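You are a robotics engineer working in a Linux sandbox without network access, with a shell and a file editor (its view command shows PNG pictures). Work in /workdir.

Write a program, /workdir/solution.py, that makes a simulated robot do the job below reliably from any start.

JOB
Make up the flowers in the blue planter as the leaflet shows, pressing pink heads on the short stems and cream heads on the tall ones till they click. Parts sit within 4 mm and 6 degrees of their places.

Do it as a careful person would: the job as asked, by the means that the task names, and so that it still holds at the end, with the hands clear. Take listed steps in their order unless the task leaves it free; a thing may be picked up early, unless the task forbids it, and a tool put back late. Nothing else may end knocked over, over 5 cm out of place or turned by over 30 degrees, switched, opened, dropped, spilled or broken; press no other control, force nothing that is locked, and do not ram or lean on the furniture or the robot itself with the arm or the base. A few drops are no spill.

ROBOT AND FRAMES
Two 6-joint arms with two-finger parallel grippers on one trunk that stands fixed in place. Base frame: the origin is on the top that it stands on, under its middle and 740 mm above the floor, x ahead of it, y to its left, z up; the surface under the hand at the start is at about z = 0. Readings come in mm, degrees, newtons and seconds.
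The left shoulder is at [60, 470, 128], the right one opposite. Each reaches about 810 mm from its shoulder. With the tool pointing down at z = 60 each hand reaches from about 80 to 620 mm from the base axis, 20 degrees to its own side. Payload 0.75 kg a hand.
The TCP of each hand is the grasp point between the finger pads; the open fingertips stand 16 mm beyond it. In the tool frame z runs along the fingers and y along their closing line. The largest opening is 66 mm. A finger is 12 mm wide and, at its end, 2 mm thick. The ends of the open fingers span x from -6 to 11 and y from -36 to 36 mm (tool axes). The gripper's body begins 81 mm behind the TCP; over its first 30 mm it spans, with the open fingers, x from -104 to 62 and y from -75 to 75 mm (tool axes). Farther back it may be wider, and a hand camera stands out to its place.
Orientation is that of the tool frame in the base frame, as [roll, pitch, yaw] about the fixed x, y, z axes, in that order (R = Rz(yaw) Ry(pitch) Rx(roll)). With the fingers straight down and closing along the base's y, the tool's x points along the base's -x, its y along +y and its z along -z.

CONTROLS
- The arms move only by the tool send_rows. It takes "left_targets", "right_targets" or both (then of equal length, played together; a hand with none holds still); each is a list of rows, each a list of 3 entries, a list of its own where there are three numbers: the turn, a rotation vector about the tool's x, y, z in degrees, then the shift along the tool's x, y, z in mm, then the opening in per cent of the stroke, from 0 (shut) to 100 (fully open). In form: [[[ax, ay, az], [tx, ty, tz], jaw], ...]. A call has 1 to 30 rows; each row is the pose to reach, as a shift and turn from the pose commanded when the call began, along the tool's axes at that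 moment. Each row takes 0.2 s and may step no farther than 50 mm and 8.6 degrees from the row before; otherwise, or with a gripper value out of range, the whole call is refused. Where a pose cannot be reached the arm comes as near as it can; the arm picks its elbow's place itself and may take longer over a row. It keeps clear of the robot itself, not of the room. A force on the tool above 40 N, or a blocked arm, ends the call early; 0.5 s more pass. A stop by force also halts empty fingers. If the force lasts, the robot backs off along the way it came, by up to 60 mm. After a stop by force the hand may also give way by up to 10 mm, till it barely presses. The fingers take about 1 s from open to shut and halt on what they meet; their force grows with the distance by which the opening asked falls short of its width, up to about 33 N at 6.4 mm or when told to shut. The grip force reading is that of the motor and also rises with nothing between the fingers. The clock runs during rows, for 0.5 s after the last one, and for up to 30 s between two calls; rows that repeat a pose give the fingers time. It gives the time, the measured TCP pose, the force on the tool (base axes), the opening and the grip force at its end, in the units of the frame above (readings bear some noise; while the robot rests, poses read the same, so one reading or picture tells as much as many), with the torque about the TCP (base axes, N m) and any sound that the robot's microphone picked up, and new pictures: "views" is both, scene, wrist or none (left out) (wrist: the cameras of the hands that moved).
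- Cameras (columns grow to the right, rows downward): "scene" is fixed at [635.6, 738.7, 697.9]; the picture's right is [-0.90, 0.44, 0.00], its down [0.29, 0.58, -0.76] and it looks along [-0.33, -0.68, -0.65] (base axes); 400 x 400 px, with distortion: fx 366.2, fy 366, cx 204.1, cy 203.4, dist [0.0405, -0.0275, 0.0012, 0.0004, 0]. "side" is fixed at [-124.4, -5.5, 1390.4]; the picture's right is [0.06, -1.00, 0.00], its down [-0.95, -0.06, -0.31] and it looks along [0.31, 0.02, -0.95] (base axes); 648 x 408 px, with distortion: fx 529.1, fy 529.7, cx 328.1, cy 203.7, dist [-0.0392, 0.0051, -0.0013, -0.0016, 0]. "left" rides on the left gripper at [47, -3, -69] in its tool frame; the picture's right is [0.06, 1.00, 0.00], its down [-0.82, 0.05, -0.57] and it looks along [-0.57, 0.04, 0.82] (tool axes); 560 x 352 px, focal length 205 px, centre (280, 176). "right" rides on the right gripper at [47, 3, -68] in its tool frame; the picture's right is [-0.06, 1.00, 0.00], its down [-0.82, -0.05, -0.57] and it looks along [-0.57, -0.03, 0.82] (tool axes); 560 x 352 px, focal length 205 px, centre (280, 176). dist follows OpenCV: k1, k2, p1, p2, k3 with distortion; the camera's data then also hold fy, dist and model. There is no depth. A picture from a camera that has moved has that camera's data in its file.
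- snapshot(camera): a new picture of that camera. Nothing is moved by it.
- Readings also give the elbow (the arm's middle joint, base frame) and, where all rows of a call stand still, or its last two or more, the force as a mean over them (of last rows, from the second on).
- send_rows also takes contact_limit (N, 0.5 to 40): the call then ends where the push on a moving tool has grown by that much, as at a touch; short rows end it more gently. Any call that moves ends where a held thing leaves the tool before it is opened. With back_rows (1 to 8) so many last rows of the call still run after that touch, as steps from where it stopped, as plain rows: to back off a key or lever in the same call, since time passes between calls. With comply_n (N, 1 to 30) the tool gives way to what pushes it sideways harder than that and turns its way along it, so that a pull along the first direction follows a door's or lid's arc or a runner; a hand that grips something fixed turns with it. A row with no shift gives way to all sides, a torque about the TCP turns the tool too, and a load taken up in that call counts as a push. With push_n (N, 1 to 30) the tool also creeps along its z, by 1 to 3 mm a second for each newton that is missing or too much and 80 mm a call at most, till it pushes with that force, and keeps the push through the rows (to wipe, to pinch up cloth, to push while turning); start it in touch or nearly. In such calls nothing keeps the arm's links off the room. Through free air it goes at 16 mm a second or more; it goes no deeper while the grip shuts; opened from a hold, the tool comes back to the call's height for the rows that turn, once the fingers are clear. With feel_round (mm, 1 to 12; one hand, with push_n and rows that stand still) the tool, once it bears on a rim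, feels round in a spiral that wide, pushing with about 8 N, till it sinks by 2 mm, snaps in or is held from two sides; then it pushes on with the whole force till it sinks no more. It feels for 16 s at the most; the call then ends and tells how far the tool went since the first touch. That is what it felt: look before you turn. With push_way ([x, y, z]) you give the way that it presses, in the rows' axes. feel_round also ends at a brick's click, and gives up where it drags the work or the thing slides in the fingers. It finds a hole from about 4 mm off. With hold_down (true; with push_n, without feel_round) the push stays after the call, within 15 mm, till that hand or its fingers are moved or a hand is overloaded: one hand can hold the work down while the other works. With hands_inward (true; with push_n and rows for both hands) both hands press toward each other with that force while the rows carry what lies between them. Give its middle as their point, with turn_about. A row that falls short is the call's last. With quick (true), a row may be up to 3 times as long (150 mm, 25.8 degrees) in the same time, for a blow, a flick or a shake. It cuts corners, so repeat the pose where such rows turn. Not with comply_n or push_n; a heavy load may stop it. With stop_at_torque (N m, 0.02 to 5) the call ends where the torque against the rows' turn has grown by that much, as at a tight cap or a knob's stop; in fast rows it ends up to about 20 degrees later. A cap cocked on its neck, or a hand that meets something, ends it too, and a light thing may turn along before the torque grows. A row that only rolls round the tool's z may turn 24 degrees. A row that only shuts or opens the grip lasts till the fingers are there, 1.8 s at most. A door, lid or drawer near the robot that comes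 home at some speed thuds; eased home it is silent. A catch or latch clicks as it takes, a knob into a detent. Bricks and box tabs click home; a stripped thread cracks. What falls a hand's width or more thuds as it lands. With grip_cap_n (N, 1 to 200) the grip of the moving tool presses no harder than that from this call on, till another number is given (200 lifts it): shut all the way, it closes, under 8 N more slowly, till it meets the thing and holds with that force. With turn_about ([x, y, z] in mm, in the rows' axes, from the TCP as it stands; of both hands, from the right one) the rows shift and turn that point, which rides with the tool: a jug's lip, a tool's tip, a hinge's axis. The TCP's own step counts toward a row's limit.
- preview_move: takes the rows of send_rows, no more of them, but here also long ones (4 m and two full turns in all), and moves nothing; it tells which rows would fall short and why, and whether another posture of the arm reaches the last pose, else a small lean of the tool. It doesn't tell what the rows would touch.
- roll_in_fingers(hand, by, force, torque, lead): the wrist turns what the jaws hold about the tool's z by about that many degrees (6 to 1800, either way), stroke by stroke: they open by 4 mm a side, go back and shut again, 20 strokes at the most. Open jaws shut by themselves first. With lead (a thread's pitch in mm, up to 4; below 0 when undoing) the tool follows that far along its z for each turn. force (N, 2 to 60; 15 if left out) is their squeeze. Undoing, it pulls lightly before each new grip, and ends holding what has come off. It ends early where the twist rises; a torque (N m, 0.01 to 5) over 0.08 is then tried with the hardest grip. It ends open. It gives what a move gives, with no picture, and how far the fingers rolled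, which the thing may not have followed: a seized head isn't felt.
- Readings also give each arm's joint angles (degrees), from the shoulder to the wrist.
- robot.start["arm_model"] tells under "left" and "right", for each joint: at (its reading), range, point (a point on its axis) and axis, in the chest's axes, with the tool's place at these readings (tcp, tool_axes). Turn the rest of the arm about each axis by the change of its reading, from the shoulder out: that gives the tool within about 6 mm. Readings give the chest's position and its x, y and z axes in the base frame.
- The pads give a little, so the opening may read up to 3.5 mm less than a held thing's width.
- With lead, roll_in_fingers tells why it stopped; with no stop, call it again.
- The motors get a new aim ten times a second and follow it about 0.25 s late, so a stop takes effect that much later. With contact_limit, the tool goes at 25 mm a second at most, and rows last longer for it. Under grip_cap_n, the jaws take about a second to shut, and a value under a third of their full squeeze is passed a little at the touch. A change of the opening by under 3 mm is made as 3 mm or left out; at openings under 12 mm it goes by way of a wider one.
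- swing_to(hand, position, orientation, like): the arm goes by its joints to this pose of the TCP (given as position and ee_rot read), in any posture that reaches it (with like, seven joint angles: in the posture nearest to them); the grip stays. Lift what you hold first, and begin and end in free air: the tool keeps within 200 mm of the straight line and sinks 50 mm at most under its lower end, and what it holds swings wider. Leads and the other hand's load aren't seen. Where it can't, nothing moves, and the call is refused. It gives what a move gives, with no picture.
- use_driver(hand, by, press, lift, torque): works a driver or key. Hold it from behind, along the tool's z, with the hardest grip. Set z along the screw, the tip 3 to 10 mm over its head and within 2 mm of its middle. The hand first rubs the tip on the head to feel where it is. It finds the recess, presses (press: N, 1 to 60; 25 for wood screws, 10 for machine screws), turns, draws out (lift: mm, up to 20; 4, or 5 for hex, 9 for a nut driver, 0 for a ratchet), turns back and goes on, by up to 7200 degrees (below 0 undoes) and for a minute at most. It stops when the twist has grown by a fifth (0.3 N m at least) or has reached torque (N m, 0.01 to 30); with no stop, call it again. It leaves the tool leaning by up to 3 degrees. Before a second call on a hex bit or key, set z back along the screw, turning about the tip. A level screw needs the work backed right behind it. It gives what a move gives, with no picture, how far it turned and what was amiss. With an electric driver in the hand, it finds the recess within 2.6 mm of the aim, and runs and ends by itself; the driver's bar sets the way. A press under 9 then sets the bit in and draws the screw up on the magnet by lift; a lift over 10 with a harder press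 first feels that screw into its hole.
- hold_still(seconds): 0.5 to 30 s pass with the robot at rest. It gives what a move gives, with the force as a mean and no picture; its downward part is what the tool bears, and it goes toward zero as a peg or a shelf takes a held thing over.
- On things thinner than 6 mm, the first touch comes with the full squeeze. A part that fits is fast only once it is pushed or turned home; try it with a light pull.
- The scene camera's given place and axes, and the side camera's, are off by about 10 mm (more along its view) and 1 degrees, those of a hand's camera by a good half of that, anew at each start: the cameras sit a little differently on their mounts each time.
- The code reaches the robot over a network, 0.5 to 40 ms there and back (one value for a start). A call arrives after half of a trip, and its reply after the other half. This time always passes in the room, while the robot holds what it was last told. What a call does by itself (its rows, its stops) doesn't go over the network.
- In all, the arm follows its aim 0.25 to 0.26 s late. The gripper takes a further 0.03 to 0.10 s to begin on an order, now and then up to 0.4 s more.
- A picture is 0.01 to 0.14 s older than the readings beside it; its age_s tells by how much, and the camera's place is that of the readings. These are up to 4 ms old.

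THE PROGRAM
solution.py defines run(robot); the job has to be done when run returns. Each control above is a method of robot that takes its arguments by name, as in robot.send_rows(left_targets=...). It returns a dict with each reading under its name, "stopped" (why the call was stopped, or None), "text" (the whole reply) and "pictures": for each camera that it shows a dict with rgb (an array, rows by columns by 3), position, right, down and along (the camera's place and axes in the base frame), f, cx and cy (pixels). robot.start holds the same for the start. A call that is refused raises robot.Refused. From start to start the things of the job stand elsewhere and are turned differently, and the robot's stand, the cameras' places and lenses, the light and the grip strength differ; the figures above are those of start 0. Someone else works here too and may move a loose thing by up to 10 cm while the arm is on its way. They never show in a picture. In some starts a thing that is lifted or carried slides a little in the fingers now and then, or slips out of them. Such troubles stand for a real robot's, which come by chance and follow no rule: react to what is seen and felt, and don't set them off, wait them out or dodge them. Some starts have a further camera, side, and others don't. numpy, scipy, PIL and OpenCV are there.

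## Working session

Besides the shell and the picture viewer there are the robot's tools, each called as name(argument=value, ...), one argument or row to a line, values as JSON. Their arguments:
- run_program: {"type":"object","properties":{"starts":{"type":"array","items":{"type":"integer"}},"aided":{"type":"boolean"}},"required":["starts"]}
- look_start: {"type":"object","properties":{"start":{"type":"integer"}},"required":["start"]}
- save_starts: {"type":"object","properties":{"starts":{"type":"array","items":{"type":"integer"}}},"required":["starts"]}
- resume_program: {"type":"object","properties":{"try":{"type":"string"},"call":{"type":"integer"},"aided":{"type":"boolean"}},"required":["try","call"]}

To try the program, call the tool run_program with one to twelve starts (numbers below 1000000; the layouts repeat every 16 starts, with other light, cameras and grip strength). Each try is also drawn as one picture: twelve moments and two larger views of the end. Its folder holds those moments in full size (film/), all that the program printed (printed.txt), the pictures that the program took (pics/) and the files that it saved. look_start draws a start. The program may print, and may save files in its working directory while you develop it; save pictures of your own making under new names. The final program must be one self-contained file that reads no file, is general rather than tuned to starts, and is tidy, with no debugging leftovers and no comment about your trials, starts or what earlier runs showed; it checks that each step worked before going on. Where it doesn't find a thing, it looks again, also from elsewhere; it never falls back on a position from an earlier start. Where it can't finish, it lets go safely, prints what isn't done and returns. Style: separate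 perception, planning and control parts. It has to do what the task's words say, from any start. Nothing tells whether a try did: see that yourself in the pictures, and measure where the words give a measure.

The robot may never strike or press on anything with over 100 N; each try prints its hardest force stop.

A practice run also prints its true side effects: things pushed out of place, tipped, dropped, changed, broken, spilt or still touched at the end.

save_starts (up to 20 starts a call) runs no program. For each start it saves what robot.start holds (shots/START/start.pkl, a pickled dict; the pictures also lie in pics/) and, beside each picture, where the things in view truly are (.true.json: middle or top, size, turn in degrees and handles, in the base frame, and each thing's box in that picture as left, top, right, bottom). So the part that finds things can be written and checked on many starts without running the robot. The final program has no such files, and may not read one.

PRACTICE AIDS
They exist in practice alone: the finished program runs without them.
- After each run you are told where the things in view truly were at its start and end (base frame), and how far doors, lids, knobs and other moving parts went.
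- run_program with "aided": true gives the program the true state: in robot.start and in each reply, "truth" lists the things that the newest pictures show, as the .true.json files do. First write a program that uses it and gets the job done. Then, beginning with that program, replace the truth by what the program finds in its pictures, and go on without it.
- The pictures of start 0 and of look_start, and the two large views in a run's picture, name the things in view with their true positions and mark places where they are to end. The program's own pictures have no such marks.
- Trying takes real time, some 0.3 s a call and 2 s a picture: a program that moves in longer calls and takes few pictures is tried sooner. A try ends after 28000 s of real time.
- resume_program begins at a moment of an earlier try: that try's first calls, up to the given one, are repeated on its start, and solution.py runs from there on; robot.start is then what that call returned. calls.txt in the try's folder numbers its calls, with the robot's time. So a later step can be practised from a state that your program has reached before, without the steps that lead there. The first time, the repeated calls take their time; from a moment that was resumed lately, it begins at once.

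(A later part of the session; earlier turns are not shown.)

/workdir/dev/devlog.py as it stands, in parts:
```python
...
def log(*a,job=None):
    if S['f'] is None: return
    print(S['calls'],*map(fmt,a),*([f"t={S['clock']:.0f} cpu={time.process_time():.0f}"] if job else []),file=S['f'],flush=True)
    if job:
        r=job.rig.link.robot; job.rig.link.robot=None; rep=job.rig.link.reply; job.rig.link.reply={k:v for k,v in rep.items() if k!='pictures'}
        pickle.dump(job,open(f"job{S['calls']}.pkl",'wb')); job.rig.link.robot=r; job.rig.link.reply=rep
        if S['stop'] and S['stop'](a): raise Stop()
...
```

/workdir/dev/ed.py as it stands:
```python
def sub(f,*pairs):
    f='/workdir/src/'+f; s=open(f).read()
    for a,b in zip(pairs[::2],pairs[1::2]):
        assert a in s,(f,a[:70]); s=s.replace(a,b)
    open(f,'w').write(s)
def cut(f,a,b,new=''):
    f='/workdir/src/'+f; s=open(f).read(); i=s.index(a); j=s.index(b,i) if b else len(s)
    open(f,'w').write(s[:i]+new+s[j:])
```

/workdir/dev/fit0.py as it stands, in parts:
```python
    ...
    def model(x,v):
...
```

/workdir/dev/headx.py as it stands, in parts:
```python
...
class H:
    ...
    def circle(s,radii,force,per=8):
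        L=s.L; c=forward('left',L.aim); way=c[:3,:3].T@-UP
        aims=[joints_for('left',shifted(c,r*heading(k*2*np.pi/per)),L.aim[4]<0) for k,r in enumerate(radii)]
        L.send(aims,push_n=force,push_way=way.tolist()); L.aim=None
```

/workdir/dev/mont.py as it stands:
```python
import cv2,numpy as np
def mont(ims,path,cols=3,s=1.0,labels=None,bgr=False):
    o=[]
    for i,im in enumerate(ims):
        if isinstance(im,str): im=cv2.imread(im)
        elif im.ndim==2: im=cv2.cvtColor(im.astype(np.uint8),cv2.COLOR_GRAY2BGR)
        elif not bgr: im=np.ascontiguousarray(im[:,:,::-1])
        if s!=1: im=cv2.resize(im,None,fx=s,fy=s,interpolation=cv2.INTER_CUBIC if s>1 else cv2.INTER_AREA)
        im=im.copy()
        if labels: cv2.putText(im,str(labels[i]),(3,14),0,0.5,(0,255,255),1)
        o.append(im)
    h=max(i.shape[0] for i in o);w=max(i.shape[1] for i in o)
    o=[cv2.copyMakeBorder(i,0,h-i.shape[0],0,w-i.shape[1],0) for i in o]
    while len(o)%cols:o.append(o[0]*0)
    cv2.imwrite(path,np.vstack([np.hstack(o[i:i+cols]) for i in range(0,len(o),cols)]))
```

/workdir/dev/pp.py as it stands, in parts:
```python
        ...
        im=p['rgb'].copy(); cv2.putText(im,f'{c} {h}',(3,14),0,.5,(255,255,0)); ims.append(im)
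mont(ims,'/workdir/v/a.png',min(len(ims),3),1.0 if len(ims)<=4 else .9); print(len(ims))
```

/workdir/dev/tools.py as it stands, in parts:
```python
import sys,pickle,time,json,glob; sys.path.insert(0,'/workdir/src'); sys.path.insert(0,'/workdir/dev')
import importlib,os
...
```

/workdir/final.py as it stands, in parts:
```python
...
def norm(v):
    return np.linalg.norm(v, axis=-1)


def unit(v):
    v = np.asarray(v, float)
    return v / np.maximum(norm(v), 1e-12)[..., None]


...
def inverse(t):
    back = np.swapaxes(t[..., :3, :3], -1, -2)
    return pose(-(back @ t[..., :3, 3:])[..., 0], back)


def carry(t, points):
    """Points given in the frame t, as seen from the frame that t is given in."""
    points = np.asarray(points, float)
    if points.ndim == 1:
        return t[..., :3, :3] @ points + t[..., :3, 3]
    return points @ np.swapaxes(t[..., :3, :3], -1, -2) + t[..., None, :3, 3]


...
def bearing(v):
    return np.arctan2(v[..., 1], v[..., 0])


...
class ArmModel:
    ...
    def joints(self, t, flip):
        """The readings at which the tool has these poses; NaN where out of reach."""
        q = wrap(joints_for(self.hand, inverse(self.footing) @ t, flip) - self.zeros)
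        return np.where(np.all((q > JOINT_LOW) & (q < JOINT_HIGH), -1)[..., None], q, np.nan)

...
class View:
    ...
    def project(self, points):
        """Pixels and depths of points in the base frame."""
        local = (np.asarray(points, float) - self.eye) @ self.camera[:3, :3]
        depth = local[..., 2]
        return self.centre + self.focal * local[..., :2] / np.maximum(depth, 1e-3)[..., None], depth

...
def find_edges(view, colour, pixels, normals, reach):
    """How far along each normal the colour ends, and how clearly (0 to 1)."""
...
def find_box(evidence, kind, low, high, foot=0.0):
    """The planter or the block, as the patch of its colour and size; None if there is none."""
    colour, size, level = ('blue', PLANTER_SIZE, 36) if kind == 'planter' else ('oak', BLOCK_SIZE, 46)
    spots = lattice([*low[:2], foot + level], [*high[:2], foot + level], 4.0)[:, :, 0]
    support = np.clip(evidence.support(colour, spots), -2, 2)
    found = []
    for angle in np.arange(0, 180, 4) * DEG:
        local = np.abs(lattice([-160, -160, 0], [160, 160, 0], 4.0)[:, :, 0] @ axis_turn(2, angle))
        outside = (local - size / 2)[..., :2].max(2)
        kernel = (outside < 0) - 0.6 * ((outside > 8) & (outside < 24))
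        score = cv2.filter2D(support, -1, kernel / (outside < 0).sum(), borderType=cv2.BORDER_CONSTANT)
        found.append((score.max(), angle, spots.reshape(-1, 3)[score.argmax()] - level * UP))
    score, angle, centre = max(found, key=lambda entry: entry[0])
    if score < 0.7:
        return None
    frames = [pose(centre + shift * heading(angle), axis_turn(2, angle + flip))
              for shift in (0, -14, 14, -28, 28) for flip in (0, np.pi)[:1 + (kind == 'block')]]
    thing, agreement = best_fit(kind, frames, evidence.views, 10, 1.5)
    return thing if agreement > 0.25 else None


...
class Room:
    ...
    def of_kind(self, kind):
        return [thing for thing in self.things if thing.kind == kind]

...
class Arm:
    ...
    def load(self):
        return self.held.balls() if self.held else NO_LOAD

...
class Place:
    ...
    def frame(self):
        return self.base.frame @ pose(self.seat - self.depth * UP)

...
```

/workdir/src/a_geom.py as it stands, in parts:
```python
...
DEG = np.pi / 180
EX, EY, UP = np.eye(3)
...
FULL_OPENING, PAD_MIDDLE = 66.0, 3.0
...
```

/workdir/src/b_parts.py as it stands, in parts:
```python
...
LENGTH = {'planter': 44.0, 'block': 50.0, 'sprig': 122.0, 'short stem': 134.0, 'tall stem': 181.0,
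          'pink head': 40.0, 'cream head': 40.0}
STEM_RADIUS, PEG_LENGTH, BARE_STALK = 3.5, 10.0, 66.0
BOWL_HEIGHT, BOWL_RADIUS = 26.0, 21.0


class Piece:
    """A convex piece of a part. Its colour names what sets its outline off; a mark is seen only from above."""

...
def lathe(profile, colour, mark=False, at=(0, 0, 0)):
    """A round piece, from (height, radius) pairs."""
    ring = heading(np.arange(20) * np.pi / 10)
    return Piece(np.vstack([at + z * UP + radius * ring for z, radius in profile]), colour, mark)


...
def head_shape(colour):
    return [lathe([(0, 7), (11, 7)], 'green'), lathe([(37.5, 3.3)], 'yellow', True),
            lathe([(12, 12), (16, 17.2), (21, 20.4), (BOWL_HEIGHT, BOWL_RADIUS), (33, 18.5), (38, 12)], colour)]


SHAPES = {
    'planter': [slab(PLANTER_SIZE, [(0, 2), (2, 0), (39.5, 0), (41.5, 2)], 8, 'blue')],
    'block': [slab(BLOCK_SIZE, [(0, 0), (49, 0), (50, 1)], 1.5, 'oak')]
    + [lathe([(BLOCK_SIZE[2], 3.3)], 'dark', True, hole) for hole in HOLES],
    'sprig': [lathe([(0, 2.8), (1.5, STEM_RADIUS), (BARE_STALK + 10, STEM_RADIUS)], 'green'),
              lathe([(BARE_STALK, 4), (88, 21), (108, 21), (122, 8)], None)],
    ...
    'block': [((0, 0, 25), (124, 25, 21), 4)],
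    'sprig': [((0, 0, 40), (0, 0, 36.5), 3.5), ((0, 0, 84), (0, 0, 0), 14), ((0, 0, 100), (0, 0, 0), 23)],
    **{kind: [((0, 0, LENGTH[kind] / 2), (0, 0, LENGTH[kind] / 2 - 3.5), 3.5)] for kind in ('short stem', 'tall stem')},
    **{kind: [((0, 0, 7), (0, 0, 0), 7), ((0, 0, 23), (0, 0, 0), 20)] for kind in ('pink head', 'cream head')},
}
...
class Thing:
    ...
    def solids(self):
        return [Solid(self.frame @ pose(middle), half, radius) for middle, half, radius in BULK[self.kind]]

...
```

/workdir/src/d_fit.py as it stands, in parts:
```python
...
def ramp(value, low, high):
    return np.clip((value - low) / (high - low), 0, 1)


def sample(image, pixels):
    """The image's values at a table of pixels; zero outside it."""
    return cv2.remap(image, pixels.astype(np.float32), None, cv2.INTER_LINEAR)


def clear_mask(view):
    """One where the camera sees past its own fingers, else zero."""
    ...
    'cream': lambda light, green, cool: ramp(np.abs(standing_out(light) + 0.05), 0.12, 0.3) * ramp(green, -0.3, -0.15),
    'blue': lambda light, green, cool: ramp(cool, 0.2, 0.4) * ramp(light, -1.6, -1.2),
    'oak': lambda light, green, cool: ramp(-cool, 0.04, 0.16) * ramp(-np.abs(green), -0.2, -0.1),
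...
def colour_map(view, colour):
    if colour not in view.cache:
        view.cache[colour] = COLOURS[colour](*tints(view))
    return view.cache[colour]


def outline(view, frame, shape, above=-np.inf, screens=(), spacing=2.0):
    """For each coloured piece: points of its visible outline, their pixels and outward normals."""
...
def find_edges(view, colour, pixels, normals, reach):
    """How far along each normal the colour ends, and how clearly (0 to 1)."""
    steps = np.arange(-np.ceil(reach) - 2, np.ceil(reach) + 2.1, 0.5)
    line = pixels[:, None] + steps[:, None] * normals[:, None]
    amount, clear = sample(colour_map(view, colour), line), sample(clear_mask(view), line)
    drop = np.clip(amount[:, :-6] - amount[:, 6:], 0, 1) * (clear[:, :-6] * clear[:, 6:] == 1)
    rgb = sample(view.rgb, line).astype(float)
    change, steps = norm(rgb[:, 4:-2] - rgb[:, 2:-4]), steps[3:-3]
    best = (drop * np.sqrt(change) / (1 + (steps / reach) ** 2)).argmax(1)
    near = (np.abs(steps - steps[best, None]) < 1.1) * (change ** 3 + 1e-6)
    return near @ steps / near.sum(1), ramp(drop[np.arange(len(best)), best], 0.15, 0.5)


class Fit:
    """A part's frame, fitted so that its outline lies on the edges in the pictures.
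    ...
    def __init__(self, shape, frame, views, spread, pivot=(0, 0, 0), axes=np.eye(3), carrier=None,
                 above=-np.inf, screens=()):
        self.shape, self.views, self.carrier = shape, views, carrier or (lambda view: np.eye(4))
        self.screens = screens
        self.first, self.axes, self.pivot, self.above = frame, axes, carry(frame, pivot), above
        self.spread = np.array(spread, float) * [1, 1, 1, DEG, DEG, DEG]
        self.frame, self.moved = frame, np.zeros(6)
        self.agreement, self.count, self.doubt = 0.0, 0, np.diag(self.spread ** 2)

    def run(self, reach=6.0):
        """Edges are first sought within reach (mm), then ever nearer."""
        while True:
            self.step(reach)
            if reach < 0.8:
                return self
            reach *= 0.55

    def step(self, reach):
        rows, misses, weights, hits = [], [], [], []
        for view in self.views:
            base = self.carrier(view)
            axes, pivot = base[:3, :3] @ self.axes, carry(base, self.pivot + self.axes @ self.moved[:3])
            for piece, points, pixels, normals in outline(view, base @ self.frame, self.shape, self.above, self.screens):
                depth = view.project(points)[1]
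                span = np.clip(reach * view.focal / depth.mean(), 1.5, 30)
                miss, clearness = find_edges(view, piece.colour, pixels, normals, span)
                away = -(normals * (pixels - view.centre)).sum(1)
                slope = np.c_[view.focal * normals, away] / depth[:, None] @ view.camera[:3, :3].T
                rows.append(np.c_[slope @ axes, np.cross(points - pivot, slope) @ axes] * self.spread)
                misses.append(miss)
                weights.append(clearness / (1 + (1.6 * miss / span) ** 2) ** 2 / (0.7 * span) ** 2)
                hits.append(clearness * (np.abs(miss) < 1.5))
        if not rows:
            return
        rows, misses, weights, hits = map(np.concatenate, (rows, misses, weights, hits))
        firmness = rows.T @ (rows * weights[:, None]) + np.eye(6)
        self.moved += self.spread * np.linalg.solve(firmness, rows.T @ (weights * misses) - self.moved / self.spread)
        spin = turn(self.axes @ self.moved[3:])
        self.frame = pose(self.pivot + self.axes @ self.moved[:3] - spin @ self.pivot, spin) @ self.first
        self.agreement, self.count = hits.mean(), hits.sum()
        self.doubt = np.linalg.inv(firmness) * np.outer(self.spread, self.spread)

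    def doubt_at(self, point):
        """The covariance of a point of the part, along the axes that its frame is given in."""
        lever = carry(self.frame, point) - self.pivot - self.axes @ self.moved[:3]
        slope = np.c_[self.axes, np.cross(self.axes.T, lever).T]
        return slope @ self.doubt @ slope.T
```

```bash
cd /workdir/dev && cat > /tmp/e1.py <<'EOF'
import sys; sys.path.insert(0,'/workdir/dev')
from ed import *
sub('b_parts.py',
"STEM_RADIUS, PEG_LENGTH, BARE_STALK = 3.5, 10.0, 66.0",
"STEM_RADIUS, STALK_RADIUS, PEG_LENGTH, BARE_STALK = 3.3, 3.0, 10.0, 66.0",
"BOWL_HEIGHT, BOWL_RADIUS = 26.0, 21.0\n",
"""BOWL_HEIGHT, BOWL_RADIUS = 26.0, 21.0
RACK_SIZE = np.array([244.0, 166.0, 31.0])
RACK_HOLES = {'short stem': np.array([[x, 0.0, 0] for x in (-66, 0, 66)]),
              'tall stem': np.array([[x, 58.0, 0] for x in (-99, -33, 33, 99)])}
""",
"[lathe([(0, 2.8), (1.5, STEM_RADIUS), (BARE_STALK + 10, STEM_RADIUS)], 'green'),",
"[lathe([(0, 2.6), (1, STALK_RADIUS), (BARE_STALK + 10, STALK_RADIUS)], 'green'),",
"""    'sprig': [((0, 0, 40), (0, 0, 36.5), 3.5), ((0, 0, 84), (0, 0, 0), 14), ((0, 0, 100), (0, 0, 0), 23)],
    **{kind: [((0, 0, LENGTH[kind] / 2), (0, 0, LENGTH[kind] / 2 - 3.5), 3.5)] for kind in ('short stem', 'tall stem')},
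""",
"""    'sprig': [((0, 0, 40), (0, 0, 36.5), 3.5)]
    + [((0, 0, z), (0, 0, 0), radius) for z, radius in ((72, 10), (84, 14), (100, 23))],
    **{kind: [((0, 0, LENGTH[kind] / 2), (0, 0, LENGTH[kind] / 2 - 3.5), 3.5)] for kind in RACK_HOLES},
""")
sub('d_fit.py',
"""    amount, clear = sample(colour_map(view, colour), line), sample(clear_mask(view), line)
    drop = np.clip(amount[:, :-6] - amount[:, 6:], 0, 1) * (clear[:, :-6] * clear[:, 6:] == 1)
    rgb = sample(view.rgb, line).astype(float)
""",
"""    amount, clear = sample(colour_map(view, colour), line), sample(clear_mask(view), line)
    rgb = sample(view.rgb, line).astype(float)
    drop = amount[:, :-6] - amount[:, 6:]
    if colour == 'pale':
        drop = amount[:, :-6] * norm(np.log((rgb[:, :-6] + 20) / (rgb[:, 6:] + 20))) / 0.4
    drop = np.clip(drop, 0, 1) * (clear[:, :-6] * clear[:, 6:] == 1)
""",
"""    'blue': lambda""",
"""    'pale': lambda light, green, cool: ramp(-np.abs(green), -0.25, -0.12) * ramp(light, -1.3, -0.9),
    'blue': lambda""",
"""        self.agreement, self.count, self.doubt = 0.0, 0, np.diag(self.spread ** 2)
""",
"""        self.agreement, self.count, self.doubt = 0.0, 0, np.diag(self.spread ** 2)
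        self.hits, self.heights, self.endwise = np.zeros((3, 0))
""",
"""        rows, misses, weights, hits = [], [], [], []
""","""        found = []
""",
"""                rows.append(np.c_[slope @ axes, np.cross(points - pivot, slope) @ axes] * self.spread)
                misses.append(miss)
                weights.append(clearness / (1 + (1.6 * miss / span) ** 2) ** 2 / (0.7 * span) ** 2)
                hits.append(clearness * (np.abs(miss) < 1.5))
        if not rows:
            return
        rows, misses, weights, hits = map(np.concatenate, (rows, misses, weights, hits))
""",
"""                found.append((np.c_[slope @ axes, np.cross(points - pivot, slope) @ axes] * self.spread, miss,
                              clearness / (1 + (1.6 * miss / span) ** 2) ** 2 / (0.7 * span) ** 2,
                              clearness * (np.abs(miss) < 1.5), carry(inverse(frame), points)[:, 2],
                              (unit(slope) @ frame[:3, 2]) ** 2))
        if not found:
            return
        rows, misses, weights, self.hits, self.heights, self.endwise = map(np.concatenate, zip(*found))
""",
"""        self.agreement, self.count = hits.mean(), hits.sum()
""","""        self.agreement, self.count = self.hits.mean(), self.hits.sum()
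""",
"""            for piece, points, pixels, normals in outline(view, base @ self.frame, self.shape, self.above, self.screens):
""","""            frame = base @ self.frame
            for piece, points, pixels, normals in outline(view, frame, self.shape, self.above, self.screens):
""",
"""    def doubt_at(self, point):""",
'''    def end_seen(self, height):
        """How well (0 to 1) the pictures bear out that the part ends at this height."""
        weight = self.endwise * (np.abs(self.heights - height) < 2.5)
        return weight @ self.hits / (weight.sum() + 0.1)

    def doubt_at(self, point):''')
EOF
python /tmp/e1.py && cat > t33.py <<'EOF'
"""single-view held fits on the collected cases"""
from tools import *
import devlog
C=pickle.load(open('/tmp/held_cases.pkl','rb'))
PALE={**SHAPES,'cream head':head_shape('pale')}
def fit(kind,frame,hand,view,reach,screens,loose=1):
    grip=carry(inverse(frame),[PAD_MIDDLE,0,4])*UP
    tool=view.models[hand].tool(view.joints[hand])
    return Fit(PALE[kind],frame,[view],np.array([3,3,3,1.5,4,1])*loose,grip,screens=screens,carrier=lambda v:tool).run(reach)
if __name__=='__main__':
  for k,c in enumerate(C):
    out=[]
    for v in c['views'][1:]+c['later']:
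        v.cache={}
        scr=v.models[c['hand']].solids(v.joints[c['hand']],v.openings[c['hand']])
        f=fit(c['kind'],c['frame'],c['hand'],v,5,scr)
        out.append(f"{f.agreement:.2f}/{f.end_seen(0):.2f} n{len(f.hits)} d{norm(f.moved[:3]):.1f} sw{f.moved[4]/DEG:.0f}")
    print(k,c['run'][4:],c['call'],c['kind'],' | '.join(out))
EOF
python t33.py
```

```text
0 start0 93 block 0.69/1.00 n129 d2.7 sw-1 | 0.79/0.87 n145 d3.6 sw-0
1 start0 138 sprig 0.95/0.97 n87 d2.0 sw-2 | 0.95/0.94 n59 d1.1 sw-2
2 start0 182 sprig 0.90/0.41 n67 d2.4 sw1 | 0.93/0.95 n57 d1.8 sw2
3 start0 222 sprig 0.96/0.97 n83 d3.0 sw-1 | 0.97/0.94 n47 d3.0 sw0
4 start0 236 sprig 0.94/0.95 n71 d2.4 sw1 | 0.98/0.95 n48 d3.3 sw1
5 start0 277 short stem 0.84/0.93 n85 d2.0 sw1 | 0.88/0.94 n136 d1.5 sw2
6 start0 321 short stem 0.94/0.94 n46 d1.8 sw-0 | 0.93/0.94 n137 d3.4 sw0
7 start0 336 short stem 0.92/0.94 n143 d3.5 sw4 | 0.95/0.95 n127 d2.4 sw3
8 start0 381 short stem 0.86/0.93 n82 d1.3 sw-1 | 1.00/0.94 n87 d1.6 sw-1
9 start0 419 pink head 0.73/0.99 n100 d2.0 sw-0 | 0.82/0.99 n94 d1.3 sw1 | 0.80/0.99 n103 d0.7 sw3 | 0.83/0.99 n101 d0.9 sw1
10 start0 465 pink head 0.78/0.99 n102 d2.2 sw-0 | 0.78/0.99 n98 d2.4 sw2 | 0.87/0.99 n87 d2.3 sw-0 | 0.85/0.99 n80 d2.2 sw2
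11 start0 515 pink head 0.78/0.79 n98 d2.3 sw-1 | 0.80/0.99 n95 d2.8 sw1 | 0.78/0.99 n131 d2.6 sw-1 | 0.83/0.84 n99 d2.0 sw0
12 start0 564 tall stem 0.95/0.92 n31 d1.4 sw1 | 0.98/0.89 n49 d2.9 sw-0
13 start0 605 tall stem 0.86/0.87 n15 d0.7 sw-1 | 0.96/0.90 n49 d1.4 sw0
14 start0 642 tall stem 0.94/0.87 n13 d1.0 sw2 | 0.90/0.89 n115 d2.7 sw0
15 start0 680 tall stem 0.97/0.86 n15 d1.2 sw1 | 1.00/0.86 n55 d2.7 sw1
16 start0 717 cream head 0.80/0.98 n100 d1.7 sw0 | 0.81/0.99 n99 d2.0 sw3 | 0.83/0.99 n77 d2.0 sw1 | 0.79/0.93 n74 d1.9 sw3
17 start0 764 cream head 0.78/0.99 n103 d2.5 sw-1 | 0.87/0.99 n98 d1.7 sw2 | 0.90/0.99 n78 d2.2 sw2 | 0.79/0.99 n73 d2.0 sw0
18 start0 809 cream head 0.77/0.99 n107 d1.6 sw-1 | 0.75/0.57 n102 d1.6 sw2 | 0.69/0.08 n130 d2.5 sw-4 | 0.78/0.99 n102 d1.3 sw-1
19 start0 832 cream head 0.73/0.98 n126 d1.3 sw-3 | 0.88/0.99 n100 d1.5 sw-2 | 0.94/0.99 n71 d0.8 sw-1 | 0.97/0.99 n68 d0.8 sw-0
20 start0 890 cream head 0.75/0.98 n107 d2.3 sw-1 | 0.82/0.99 n103 d1.9 sw-2 | 0.73/0.99 n125 d2.6 sw-0 | 0.79/0.99 n98 d1.3 sw-0
21 start3 152 block 0.68/1.00 n133 d4.0 sw-1 | 0.53/0.11 n121 d2.9 sw1
22 start3 201 sprig 0.97/0.97 n77 d2.4 sw0 | 0.87/0.94 n60 d1.9 sw-3
23 start3 238 sprig 0.87/0.35 n59 d3.1 sw-2 | 0.89/0.95 n59 d2.6 sw-1
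24 start3 296 sprig 0.93/0.96 n59 d2.5 sw-1 | 0.92/0.95 n61 d1.8 sw-2
25 start6 94 block 0.74/0.93 n201 d2.2 sw0 | 0.80/0.50 n137 d3.0 sw0
26 start6 120 block 0.58/0.47 n207 d2.9 sw2 | 0.80/0.56 n134 d3.4 sw2
27 start6 157 sprig 0.98/0.96 n63 d3.2 sw2 | 0.96/0.95 n57 d2.9 sw0
28 start6 194 sprig 0.87/0.96 n87 d3.7 sw3 | 1.00/0.95 n55 d2.6 sw1
29 start6 430 short stem 0.99/0.94 n104 d4.4 sw0 | 0.98/0.93 n110 d2.9 sw1
30 start6 472 short stem 0.93/0.25 n146 d0.6 sw1 | 0.99/0.91 n101 d3.0 sw2
31 start6 517 short stem 0.87/0.66 n127 d0.6 sw1 | 0.97/0.91 n102 d2.7 sw1
32 start6 563 pink head 0.75/0.99 n109 d1.7 sw-0 | 0.86/0.97 n87 d1.3 sw1 | 0.76/0.91 n137 d1.5 sw-1 | 0.82/0.99 n100 d2.0 sw-1
33 start6 616 pink head 0.76/0.94 n71 d1.8 sw4 | 0.89/0.98 n80 d1.9 sw3 | 0.83/0.99 n70 d2.2 sw1 | 0.90/0.99 n67 d2.5 sw1
34 start6 665 pink head 0.81/0.99 n79 d1.7 sw-3 | 0.90/0.99 n87 d1.2 sw-3 | 0.96/0.99 n62 d1.2 sw0 | 0.99/0.99 n59 d0.6 sw-0
35 start6 711 tall stem 0.94/0.92 n72 d2.1 sw1 | 1.00/0.89 n113 d1.0 sw2
36 start6 751 tall stem 0.96/0.00 n28 d0.5 sw1 | 0.99/0.90 n100 d2.9 sw1
37 start6 783 tall stem 0.65/0.88 n26 d1.2 sw2 | 1.00/0.90 n98 d2.8 sw1
38 start6 816 tall stem 0.94/0.92 n62 d2.1 sw2 | 1.00/0.90 n107 d2.3 sw1
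39 start6 854 cream head 0.76/0.99 n114 d0.4 sw1 | 0.78/0.90 n98 d1.2 sw-2 | 0.72/0.99 n115 d2.5 sw1 | 0.82/0.99 n101 d2.2 sw1
40 start6 911 cream head 0.71/0.99 n70 d0.4 sw-2 | 0.86/0.99 n79 d1.2 sw3 | 0.91/0.99 n70 d2.2 sw0 | 0.90/0.99 n70 d2.0 sw-0
41 start6 961 cream head 0.69/0.93 n71 d1.6 sw-1 | 0.91/0.98 n79 d1.9 sw1 | 0.87/0.99 n85 d1.2 sw-1 | 0.87/0.99 n83 d1.1 sw0
42 start6 1050 cream head 0.74/0.94 n115 d0.8 sw-1
43 start6 1055 cream head 0.76/0.99 n117 d2.3 sw-0 | 0.73/0.68 n107 d1.1 sw-0 | 0.79/0.99 n80 d1.4 sw-0 | 0.78/0.99 n81 d1.6 sw1
44 start9 95 block 0.96/0.93 n111 d3.1 sw1 | 0.90/0.91 n159 d2.2 sw1
45 start9 137 sprig 0.87/0.04 n98 d3.5 sw2 | 0.74/0.00 n59 d2.2 sw1
46 start9 174 sprig 1.00/0.96 n71 d2.7 sw-3
47 start9 221 sprig 0.96/0.65 n73 d3.0 sw-0
48 start9 267 sprig 0.98/0.95 n72 d2.8 sw-2 | 0.94/0.94 n49 d2.5 sw-0
49 start9 334 sprig 1.00/0.96 n49 d2.2 sw3 | 0.92/0.85 n49 d1.5 sw2
50 start9 373 short stem 1.00/0.94 n27 d3.8 sw1 | 0.91/0.00 n112 d2.2 sw0
51 start9 414 short stem 1.00/0.96 n59 d2.0 sw-1 | 0.91/0.94 n121 d1.8 sw-1
52 start9 456 short stem 0.85/0.96 n66 d4.7 sw-0 | 0.98/0.94 n115 d5.0 sw1
53 start9 472 short stem 0.64/0.93 n89 d2.0 sw-1 | 0.98/0.94 n110 d4.9 sw-3
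54 start9 511 pink head 0.80/0.99 n97 d2.2 sw-2 | 0.82/0.99 n88 d1.4 sw1 | 0.78/0.99 n67 d1.7 sw1 | 0.77/0.99 n69 d2.2 sw0
55 start9 562 pink head 0.78/0.99 n123 d0.2 sw1 | 0.82/0.99 n86 d0.8 sw0 | 0.86/0.95 n83 d0.7 sw-1 | 0.84/0.94 n85 d0.7 sw-2
56 start9 607 pink head 0.71/0.99 n116 d1.9 sw0 | 0.78/0.99 n122 d1.6 sw-1 | 0.75/0.99 n136 d2.2 sw-0 | 0.78/0.99 n96 d2.5 sw-0
57 start9 651 tall stem 1.00/0.93 n103 d2.4 sw2 | 0.31/0.48 n93 d1.6 sw-2
58 start9 692 tall stem 0.77/0.85 n15 d1.6 sw-0 | 0.93/0.91 n68 d5.1 sw-1
59 start9 724 tall stem 0.95/0.85 n14 d0.8 sw3 | 0.92/0.91 n124 d4.7 sw1
60 start9 739 tall stem 0.96/0.00 n115 d5.1 sw-1 | 0.93/0.91 n128 d3.8 sw2
61 start9 784 tall stem 0.48/0.88 n13 d1.8 sw-2 | 0.99/0.86 n86 d2.1 sw-3
62 start9 801 tall stem 0.92/0.00 n26 d0.5 sw-3 | 0.30/0.14 n109 d6.8 sw4
63 start9 842 cream head 0.85/0.99 n82 d1.5 sw-1 | 0.91/0.99 n69 d1.9 sw-0 | 0.93/0.99 n57 d1.8 sw0 | 0.88/0.99 n57 d2.0 sw-1
64 start9 890 cream head 0.77/0.99 n81 d2.2 sw2 | 0.73/0.94 n62 d1.4 sw-2 | 0.70/0.91 n147 d2.0 sw3 | 0.81/0.88 n123 d1.6 sw-2
65 start9 911 cream head 0.71/0.97 n143 d1.6 sw1
66 start9 916 cream head 0.81/0.99 n110 d1.4 sw-3
67 start9 921 cream head 0.79/0.98 n79 d2.0 sw1 | 0.86/0.41 n76 d1.3 sw1 | 0.88/0.99 n71 d1.3 sw-1 | 0.86/0.99 n71 d1.1 sw-2
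68 start9 963 cream head 0.56/0.32 n99 d2.3 sw0 | 0.68/0.39 n84 d2.1 sw-0 | 0.83/0.99 n68 d2.9 sw0 | 0.90/0.99 n63 d2.7 sw0
69 start9 993 cream head 0.75/0.66 n106 d1.9 sw1 | 0.69/0.64 n109 d1.8 sw5 | 0.57/0.24 n67 d2.0 sw1 | 0.63/0.11 n67 d2.3 sw0
70 start9 1042 cream head 0.78/0.99 n98 d0.9 sw2 | 0.78/0.45 n93 d0.6 sw3 | 0.87/0.99 n103 d1.9 sw1 | 0.91/0.99 n94 d1.8 sw1
```

```bash
cd /workdir/dev && cat > t34.py <<'EOF'
from t33 import *
ims=[]
for k,j in [(18,2),(23,0),(30,0),(36,0),(45,0),(45,1),(50,1),(57,1),(60,0),(61,0),(62,0),(62,1),(69,2),(69,3),(21,1)]:
    c=C[k]; v=(c['views'][1:]+c['later'])[j]; v.cache={}
    scr=v.models[c['hand']].solids(v.joints[c['hand']],v.openings[c['hand']])
    f=fit(c['kind'],c['frame'],c['hand'],v,5,scr); fr=f.carrier(v)@f.frame
    p=v.project(carry(fr,[0,0,10]))[0]; lo=np.clip(p-45,0,[470,262]).astype(int)
    im=cv2.resize(np.clip(v.rgb[lo[1]:lo[1]+90,lo[0]:lo[0]+90]*(170/v.model.table_colour),0,255).astype(np.uint8),None,fx=3.3,fy=3.3,interpolation=cv2.INTER_CUBIC)
    for piece,P,px,n in outline(v,fr,f.shape,f.above,f.screens):
        mm,w=find_edges(v,piece.colour,px,n,1.5)
        for q,ww in zip(px,w): cv2.circle(im,tuple(((q-lo+.5)*3.3).astype(int)),1,(255,255,0) if ww>.5 else (255,0,0),-1)
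    cv2.putText(im,f'{k},{j} {f.agreement:.2f}/{f.end_seen(0):.2f}',(3,14),0,.5,(0,255,255)); ims.append(im)
mont(ims,'/workdir/v/a.png',5,1)
EOF
python t34.py
```

```text
(no output)
```

View /workdir/v/a.png

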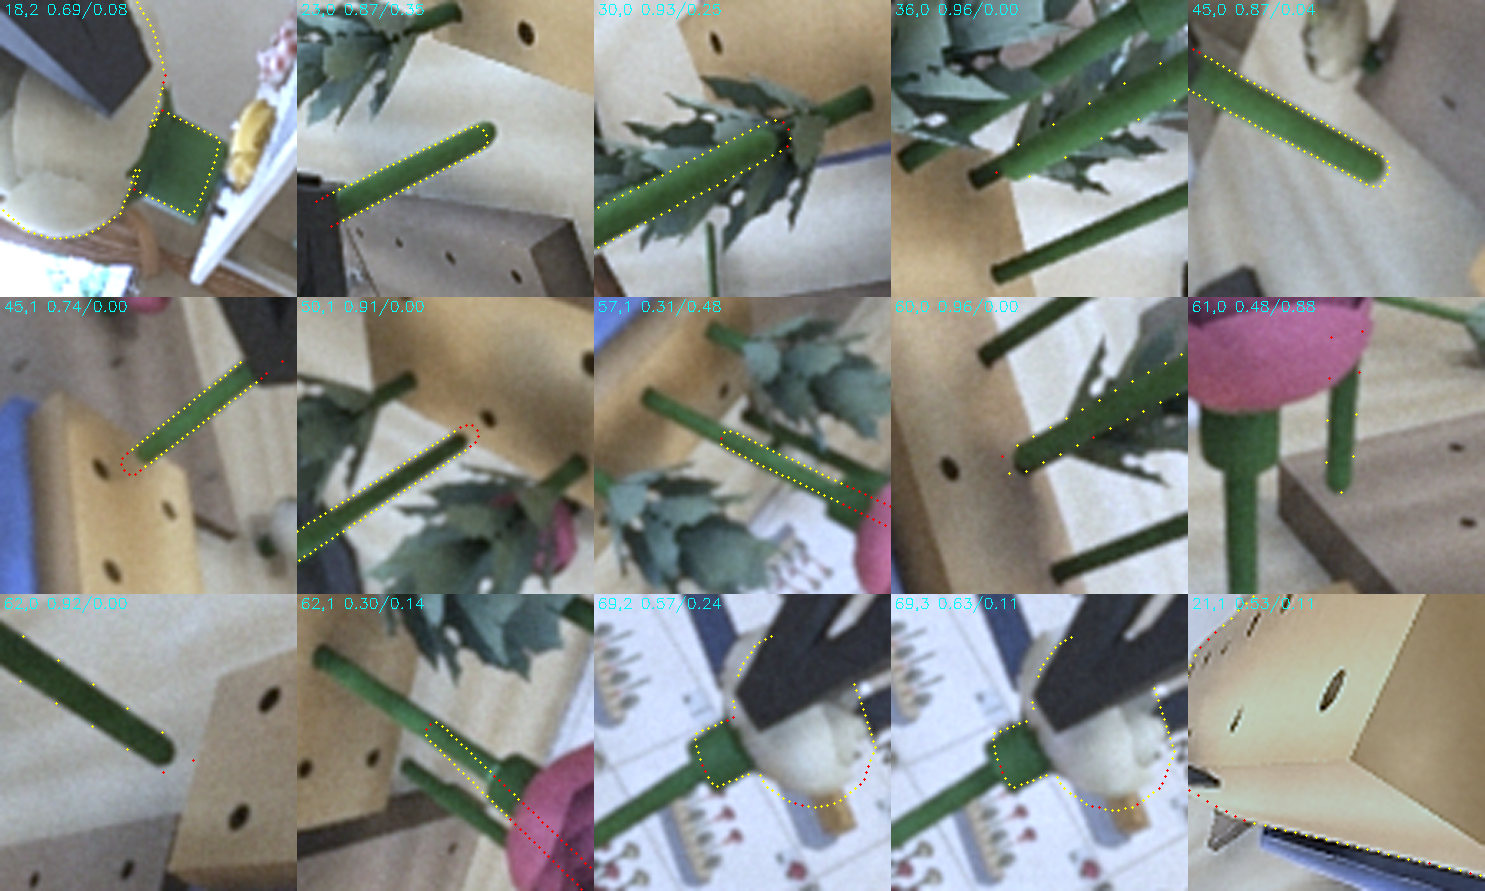

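```bash
cd /workdir/dev && python - <<'EOF'
from tools import *
for s in range(16):
    E,R,T=pickle.load(open(f'/workdir/dev/rooms/room{s}.pkl','rb'))
    p=[a for a in T if 'planter' in a['name']][0]; b=[a for a in T if 'block' in a['name']][0]
    print(s,p['centre'],p['yaw'],b['centre'],b['yaw'],'found block yaw',round(bearing(R.of_kind('block')[0].frame[:3,0])/DEG),[len(R.of_kind(k)) for k in SHAPES])
print(p); print(set(a['name'] for a in T))
EOF
```

```text
0 [212.0, 35.0, 22.0] -92.0 [437.0, 46.0, 25.0] -91.0 found block yaw -91 [1, 1, 4, 3, 4, 3, 4]
1 [227.0, 124.0, 22.0] -101.0 [474.0, 70.0, 25.0] -112.0 found block yaw -112 [1, 1, 4, 3, 4, 3, 4]
2 [167.0, 45.0, 22.0] -87.0 [353.0, 16.0, 25.0] -100.0 found block yaw -99 [1, 1, 4, 3, 4, 3, 4]
3 [231.0, 8.0, 22.0] -109.0 [466.0, 39.0, 25.0] 94.0 found block yaw 94 [1, 1, 4, 3, 4, 3, 4]
4 [285.0, 270.0, 22.0] -90.0 [505.0, 256.0, 25.0] -99.0 found block yaw -99 [1, 1, 4, 3, 4, 3, 4]
5 [185.0, 256.0, 22.0] 7.0 [462.0, 142.0, 25.0] 117.0 found block yaw 117 [1, 1, 4, 3, 4, 3, 4]
6 [190.0, 47.0, 22.0] 83.0 [312.0, 97.0, 25.0] 99.0 found block yaw 99 [1, 1, 4, 3, 4, 3, 4]
7 [331.0, 88.0, 22.0] -84.0 [479.0, 60.0, 25.0] -97.0 found block yaw -97 [1, 1, 4, 3, 4, 3, 4]
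8 [125.0, 56.0, 22.0] 84.0 [385.0, 20.0, 25.0] -90.0 found block yaw -90 [1, 1, 4, 3, 4, 3, 4]
9 [334.0, 116.0, 22.0] -91.0 [435.0, 120.0, 25.0] -90.0 found block yaw -90 [1, 1, 4, 3, 4, 3, 4]
10 [143.0, 5.0, 22.0] 79.0 [382.0, 10.0, 25.0] 139.0 found block yaw 139 [1, 1, 4, 3, 4, 3, 4]
11 [165.0, 59.0, 22.0] 84.0 [423.0, -33.0, 25.0] -89.0 found block yaw -90 [1, 1, 4, 3, 4, 3, 4]
12 [185.0, -30.0, 22.0] -90.0 [335.0, -30.0, 25.0] -90.0 found block yaw -90 [1, 1, 4, 3, 4, 3, 4]
13 [151.0, 160.0, 22.0] 171.0 [402.0, 86.0, 25.0] -96.0 found block yaw -96 [1, 1, 4, 3, 4, 3, 4]
14 [235.0, 120.0, 22.0] -90.0 [429.0, 100.0, 25.0] -83.0 found block yaw -83 [1, 1, 4, 3, 4, 3, 4]
15 [195.0, -115.0, 22.0] 105.0 [353.0, 70.0, 25.0] 87.0 found block yaw 87 [1, 1, 4, 3, 4, 3, 4]
{'name': 'blue stoneware planter', 'centre': [195.0, -115.0, 22.0], 'size': [272.0, 74.0, 44.0], 'yaw': 105.0, 'tilt': 0, 'foot_top_z': [0.0, 44.0]}
{'blue stoneware planter', 'leaf sprig', 'short flower stem', 'pink flower head', 'tall flower stem', 'drilled oak block'}
```

View /workdir/start0/pics/000_side.png

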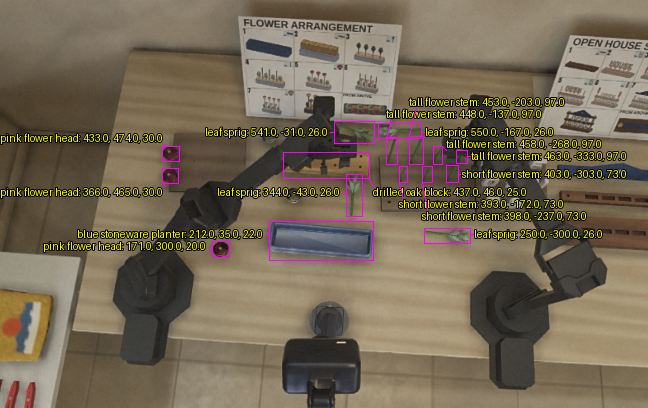

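```bash
cd /workdir && grep -hE "gauge|  goal|STEP" runs/028_start6/out.txt | cut -c1-130 | sed -n 1,75p; grep -h "refused" runs/028_start9/out.txt | uniq | cut -c1-300 | head -3
```

```text
78 STEP block None t=122 cpu=35
94 gauge 0.76 152 0.95 20
94    goal [191.7  48.   42. ] change [ 0.79  0.76 -0.38] sd [2.2 1.4 2.1] tilt [2.  0.5]
98 gauge 0.82 111 1 14
98    goal [191.3  48.3  41.3] change [-0.39  0.21 -0.73] sd [0.9  0.89 0.82] tilt [ 1.4 -1. ]
120 gauge 0.49 102 1 13
120    goal [191.   47.8  42.6] change [0.05 0.54 0.27] sd [2.2 1.3 2.2] tilt [-3.4  3.2]
124 gauge 0.8 106 1 17
124    goal [190.2  48.3  41.8] change [-0.78  0.44 -0.86] sd [0.93 0.79 0.79] tilt [ 0.62 -0.31]
139 STEP sprig 0 t=239 cpu=43
157 gauge 0.6 43 0.88 82
157    goal [194.4 -58.2  57. ] change [ 0.5  0.8 -1.4] sd [0.4 2.6 1.5] tilt [-0.3 -1.4]
161 gauge 0.56 37 0.92 161
161    goal [194.6 -55.8  57.7] change [0.1 2.4 0.7] sd [0.65 0.41 0.67] tilt [-0.   2.2]
175 STEP sprig 2 t=298 cpu=49
194 gauge 0.97 70 0.94 124
194    goal [203.9  11.4  58.6] change [1.3 0.9 0.2] sd [1.4 2.3 1.5] tilt [-3.3 -0.9]
199 gauge 0.98 56 0.93 145
199    goal [203.4  12.   57.9] change [-0.53  0.56 -0.76] sd [0.56 0.52 0.65] tilt [ 0.26 -0.1 ]
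213 STEP sprig 4 t=363 cpu=54
324 STEP sprig 6 t=584 cpu=73
413 STEP short stem 1 t=745 cpu=87
430 gauge 0.98 107 0.94 130
430    goal [198.5 -23.6  57.5] change [ 0.19  0.66 -0.9 ] sd [2.4 1.3 1.5] tilt [ 0.07 -0.66]
434 gauge 0.97 104 0.96 116
434    goal [197.5 -23.9  56.6] change [-0.98 -0.32 -0.85] sd [0.5 0.5 0.7] tilt [1.3 1. ]
454 STEP short stem 3 t=801 cpu=92
472 gauge 0.97 123 0.95 128
472    goal [207.4  46.1  56.8] change [ 0.4  0.9 -1.6] sd [0.3 2.6 1.6] tilt [1.3 1.9]
477 gauge 0.98 100 0.97 159
477    goal [207.2  46.8  56.6] change [-0.17  0.7  -0.22] sd [0.65 0.34 0.78] tilt [0.8  0.48]
498 STEP short stem 5 t=860 cpu=96
517 gauge 0.92 109 0.96 143
517    goal [216.4 115.3  57.2] change [ 0.7  0.6 -1.1] sd [0.3 2.6 1.5] tilt [1.2 0.4]
522 gauge 0.97 99 0.93 113
522    goal [216.  115.4  56.5] change [-0.33  0.16 -0.72] sd [0.59 0.29 0.69] tilt [0.37 0.05]
543 STEP pink head 1 t=922 cpu=101
563 gauge 0.76 82 0.96 35
563    goal [198.6 -24.3 142.5] change [ 0.34 -0.05  0.14] sd [0.4 2.9 1.4] tilt [3.8 0.9]
566 gauge 0.89 77 0.94 34
566    goal [198.8 -24.7 142.1] change [ 0.15 -0.4  -0.42] sd [0.4 2.6 0.7] tilt [0.4 1.3]
569 gauge 0.71 97 1 58
569    goal [198.7 -22.5 141.3] change [-0.1  2.1 -0.8] sd [0.37 0.39 0.38] tilt [-0.89  0.58]
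577 gauge 0.76 76 1 58
577    goal [198.8 -22.7 141.4] change [ 0.04 -0.15  0.04] sd [0.45 0.35 0.34] tilt [0.82 1.  ]
596 STEP pink head 3 t=1005 cpu=105
616 gauge 0.73 52 0.99 36
616    goal [208.2  45.5 142.3] change [ 1.2  0.3 -0.1] sd [0.9 2.9 1.1] tilt [-0.9  1.7]
619 gauge 0.92 73 1 35
619    goal [208.5  45.7 142.3] change [0.3  0.13 0.05] sd [0.8 2.6 0.7] tilt [0.9 1.4]
622 gauge 0.84 59 0.97 38
622    goal [208.4  46.2 142.4] change [-0.11  0.53  0.13] sd [0.35 0.58 0.48] tilt [ 2.2 -0. ]
627 gauge 0.93 62 1 39
627    goal [208.4  46.1 142.2] change [-0.01 -0.1  -0.19] sd [0.38 0.49 0.45] tilt [ 0.92 -0.21]
647 STEP pink head 5 t=1088 cpu=111
665 gauge 0.79 63 1 49
665    goal [216.8 115.1 141.6] change [ 1.1  0.4 -0.8] sd [0.8 2.9 1.1] tilt [-1.3 -0.5]
668 gauge 0.91 79 1 50
668    goal [216.9 115.3 141.7] change [0.16 0.21 0.13] sd [0.8 2.6 0.7] tilt [0.9 1.5]
670 gauge 0.95 59 1 42
670    goal [216.7 116.7 140.8] change [-0.3  1.4 -0.9] sd [0.45 0.45 0.46] tilt [0.82 0.88]
675 gauge 0.93 56 1 43
675    goal [216.8 116.8 140.4] change [ 0.07  0.14 -0.42] sd [0.5  0.36 0.42] tilt [-0.11  0.15]
694 STEP tall stem 7 t=1152 cpu=114
711 gauge 0.96 71 0.96 53
711    goal [162.3 -54.   57.2] change [ 0.1  1.  -1.1] sd [1.9 1.9 1.5] tilt [ 0.05 -0.26]
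716 gauge 1 113 1 113
716    goal [162.  -53.5  57.1] change [-0.29  0.55 -0.1 ] sd [0.4 0.9 1. ] tilt [-0.09  0.78]
733 STEP tall stem 8 t=1211 cpu=118
751 gauge 0.99 27 0.93 110
751    goal [171.4  15.1  57.4] change [ 0.54  0.65 -0.94] sd [0.8 2.6 1.5] tilt [-0.12  0.68]
755 gauge 1 106 0.98 138
755    goal [171.1  15.5  56.9] change [-0.28  0.41 -0.5 ] sd [0.88 0.69 0.95] tilt [ 0.71 -0.79]
765 STEP tall stem 9 t=1276 cpu=123
783 gauge 1 13 0.98 107
985 SETBACK the robot refused a move: it found no way there; nothing moved
```

```bash
cd /workdir && awk '$1>=140 && $1<=166' runs/028_start0/out.txt | cut -c1-170; grep -h "press" runs/028_start9/out.txt | head -40 | awk '{printf "%s:%s/%s ",$1,$3,$4}'
```

```text
140 move left [[-20 -20 138 -69 73 -12] [-62 -24 109 -23 75 -35] [-93 -1 115 31 73 -102]]
141    off [ 0.32 -0.5   0.27 -0.52 -0.51  0.38]
141 viewpoint left 8.8 [-138.    1.   91.]
142 gauge 0.95 56 0.96 154
142    goal [201.7 136.8  54.1] change [-0.3 -2.7 -1.9] sd [0.7  0.37 0.7 ] tilt [ 0.8 -1.4]
143       creep [  0.2   1.2 -12.2] [ 1.4  3.4 -2.7]
144       creep [  0.    0.5 -14.8] [-1.2 -0.3 -2.3]
145       creep [ -0.1   0.3 -15. ] [ 1.7  2.9 -1.1]
146       creep [ -0.1   0.2 -15.2] [ 0.5  0.4 -1. ]
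147       creep [ -0.2  -0.3 -15.5] [ 1.2  3.  -0.6]
148       creep [ -0.4  -1.1 -15.1] [ 2.6  5.  -0.1]
149       creep [  0.1  -0.2 -11.9] [2.5 4.6 0.8]
150       creep [  0.1  -0.1 -10.6] [2.9 4.6 0.6]
151       creep [ 0.4  0.1 -9.3] [3.2 4.7 0.6]
152       creep [ 0.3 -0.4 -9.5] [1.3 2.4 0.5]
153       creep [ 0.8 -0.1 -8. ] [1.8 3.  1.2]
154       creep [ 0.4 -0.7 -8.2] [1.7 1.9 0.8]
155       creep [ 0.6 -0.3 -6. ] [1.4 3.  1.1]
156       creep [ 0.6 -0.1 -4.8] [0.7 1.1 1.2]
157       creep [ 0.3 -0.8 -4.9] [1.1 2.1 1.6]
157 feeling at 0.07
158    ! send_rows {'the right tool went since the first touch': [1.0, -2.3, -0.5]}
158       creep [ 0.   0.  13.8] [ 0.7 17.4  6.5]
158 rod depth 38.78
162 fitted sprig 1 11 [ 0.05  0.49 -0.  ] [-0.04  0.01 -0.  ]
162 STEP sprig 2 t=286 cpu=44
162 PICK sprig [346. -47.  26.] left 1.2 2.7  
162 move right [[39 16 70 50 58 28] [-15 -30 100 0 90 0]]
163    off [-0.01 -0.17  0.06  0.2   0.21 -0.01]
163 move left [[-78 4 92 22 86 -100] [-44 49 49 -40 86 -32]]
164    off [-0.06 -0.13 -0.14  0.4   0.29 -0.18]
165 confirm sprig 1 107 [ 1.9  1.6 -1.6] [-0.28 -0.59 -0.  ]
527:4.1/0.5 528:7.6/1.8 529:12.7/2.7 530:12.9/2.9 531:15.3/3.1 532:19.4/3.3 533:18.7/3.9 534:21.1/4.3 535:24.3/4.6 536:27.5/5.1 537:29.9/5.5 538:33.4/9.2 579:6.7/2.3 580:9.5/3 581:11/3.3 582:13.5/4.1 583:13.3/4.7 584:16/5 585:16.6/8.8 624:5.7/2 625:10.2/2.5 626:11.8/2.9 627:14/3.5 628:17.4/4 629:20/4.4 630:21.3/8.3 860:7.1/2 861:8.7/2.5 862:10.9/2.7 863:12.5/2.9 864:13.3/3.6 865:16.9/4 866:16.3/7 867:22.2/8.5 905:4.4/-0 906:8.2/0.2 907:11.6/0.1 938:4.7/2.1 939:8.4/3.2 940:10.9/3.8 
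```

```bash
cd /workdir && grep -h " fitted " runs/028_start*/out.txt | sed 's/short stem/short/;s/tall stem/tall/;s/pink head/pink/;s/cream head/cream/' | awk '{a[$3]=a[$3]" "$4"("$5")"} END{for(k in a) print k,a[k]}'; grep -h " confirm " runs/028_start*/out.txt | sed 's/short stem/short/;s/tall stem/tall/;s/pink head/pink/;s/cream head/cream/' | awk '{a[$3]=a[$3]" "$4} END{for(k in a) print k,a[k]}'
```

```text
tall  0.98(84) 0.86(71) 0.88(133) 0.97(136) 1(93) 0.99(156) 0.87(137) 1(96) 0.93(21) 0.92(93) 1(126) 0.97(74)
block  0.96(99) 0.98(115) 0.97(110) 0.95(131)
cream  0.64(59) 0.59(55) 0.51(40) 0.28(35) 0.26(31) 0.26(22) 0.35(37) 0.2(23) 0.66(47) 0.38(35) 0.32(27) 0.45(53)
pink  0.83(98) 0.8(75) 0.74(88) 0.69(82) 0.89(69) 0.82(68) 0.82(70) 0.77(64) 0.73(86)
short  1(80) 0.99(82) 1(95) 0.94(92) 1(107) 1(106) 1(73) 1(101) 1(77)
sprig  1(11) 1(13) 1(8) 1(11) 1(14) 1(12) 1(14) 1(14) 1(10) 0(0) 1(12)
tall  1 1 0.99 1 1 1 1 1 1 1 1 0.99 1 1 1 0.93 0.97 0.96 1 1 0.99 0.95 0.94 0.96 1 1 0.99 0.99 0.97 1 1 0.98 0.96 1 1 1
block  0.95 0.92 0.85 0.94 0.91 0.83 0.91 0.91 0.88 0.86 0.88 0.86
cream  0.99 0.99 0.92 0.98 0.96 0.92 0.99 0.99 0.88 0.92 0.89 0.79 0.74 0.72 0.62 0.81 0.82 0.82 0.56 0.56 0.51 0.25 0.7 0.69 0.64 0.91 0.87 0.78 0.7 0.75 0.74 0.71 0.73 0.71 0.64 0.61 0.53
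pink  0.98 0.95 0.89 0.97 0.93 0.75 0.97 0.92 0.87 0.98 0.99 0.86 0.9 0.84 0.76 0.99 0.96 0.86 0.96 0.94 0.85 0.98 0.96 0.9 0.97 0.93 0.89
short  1 1 0.99 1 1 1 1 1 1 1 1 0.99 0.96 0.93 0.88 1 1 0.99 1 1 1 1 1 1 0.98 0.98 0.97
sprig  1 1 1 1 1 1 1 0.99 1 1 1 1 1 1 1 1 1 1 1 1 1 0.16 1 1 1 1 1 1 1 1 1 1 1 1 1 0.99 1 0.99 0.97 0.94 0.97 0.99 0.98 0.95 0.99 0.97 0.99 0.94 0.94 1 0.98 0.93 0.96 0.95 0.96 0.96 0.97 0.96 0.98 0.93 0.98 1 0.97 0.98 0.96 0.95 0.99 0.94 0.95 1 1 1 1 1 1 0 1 1 1 0.02 1 1 1 0.03 1 1 1
```

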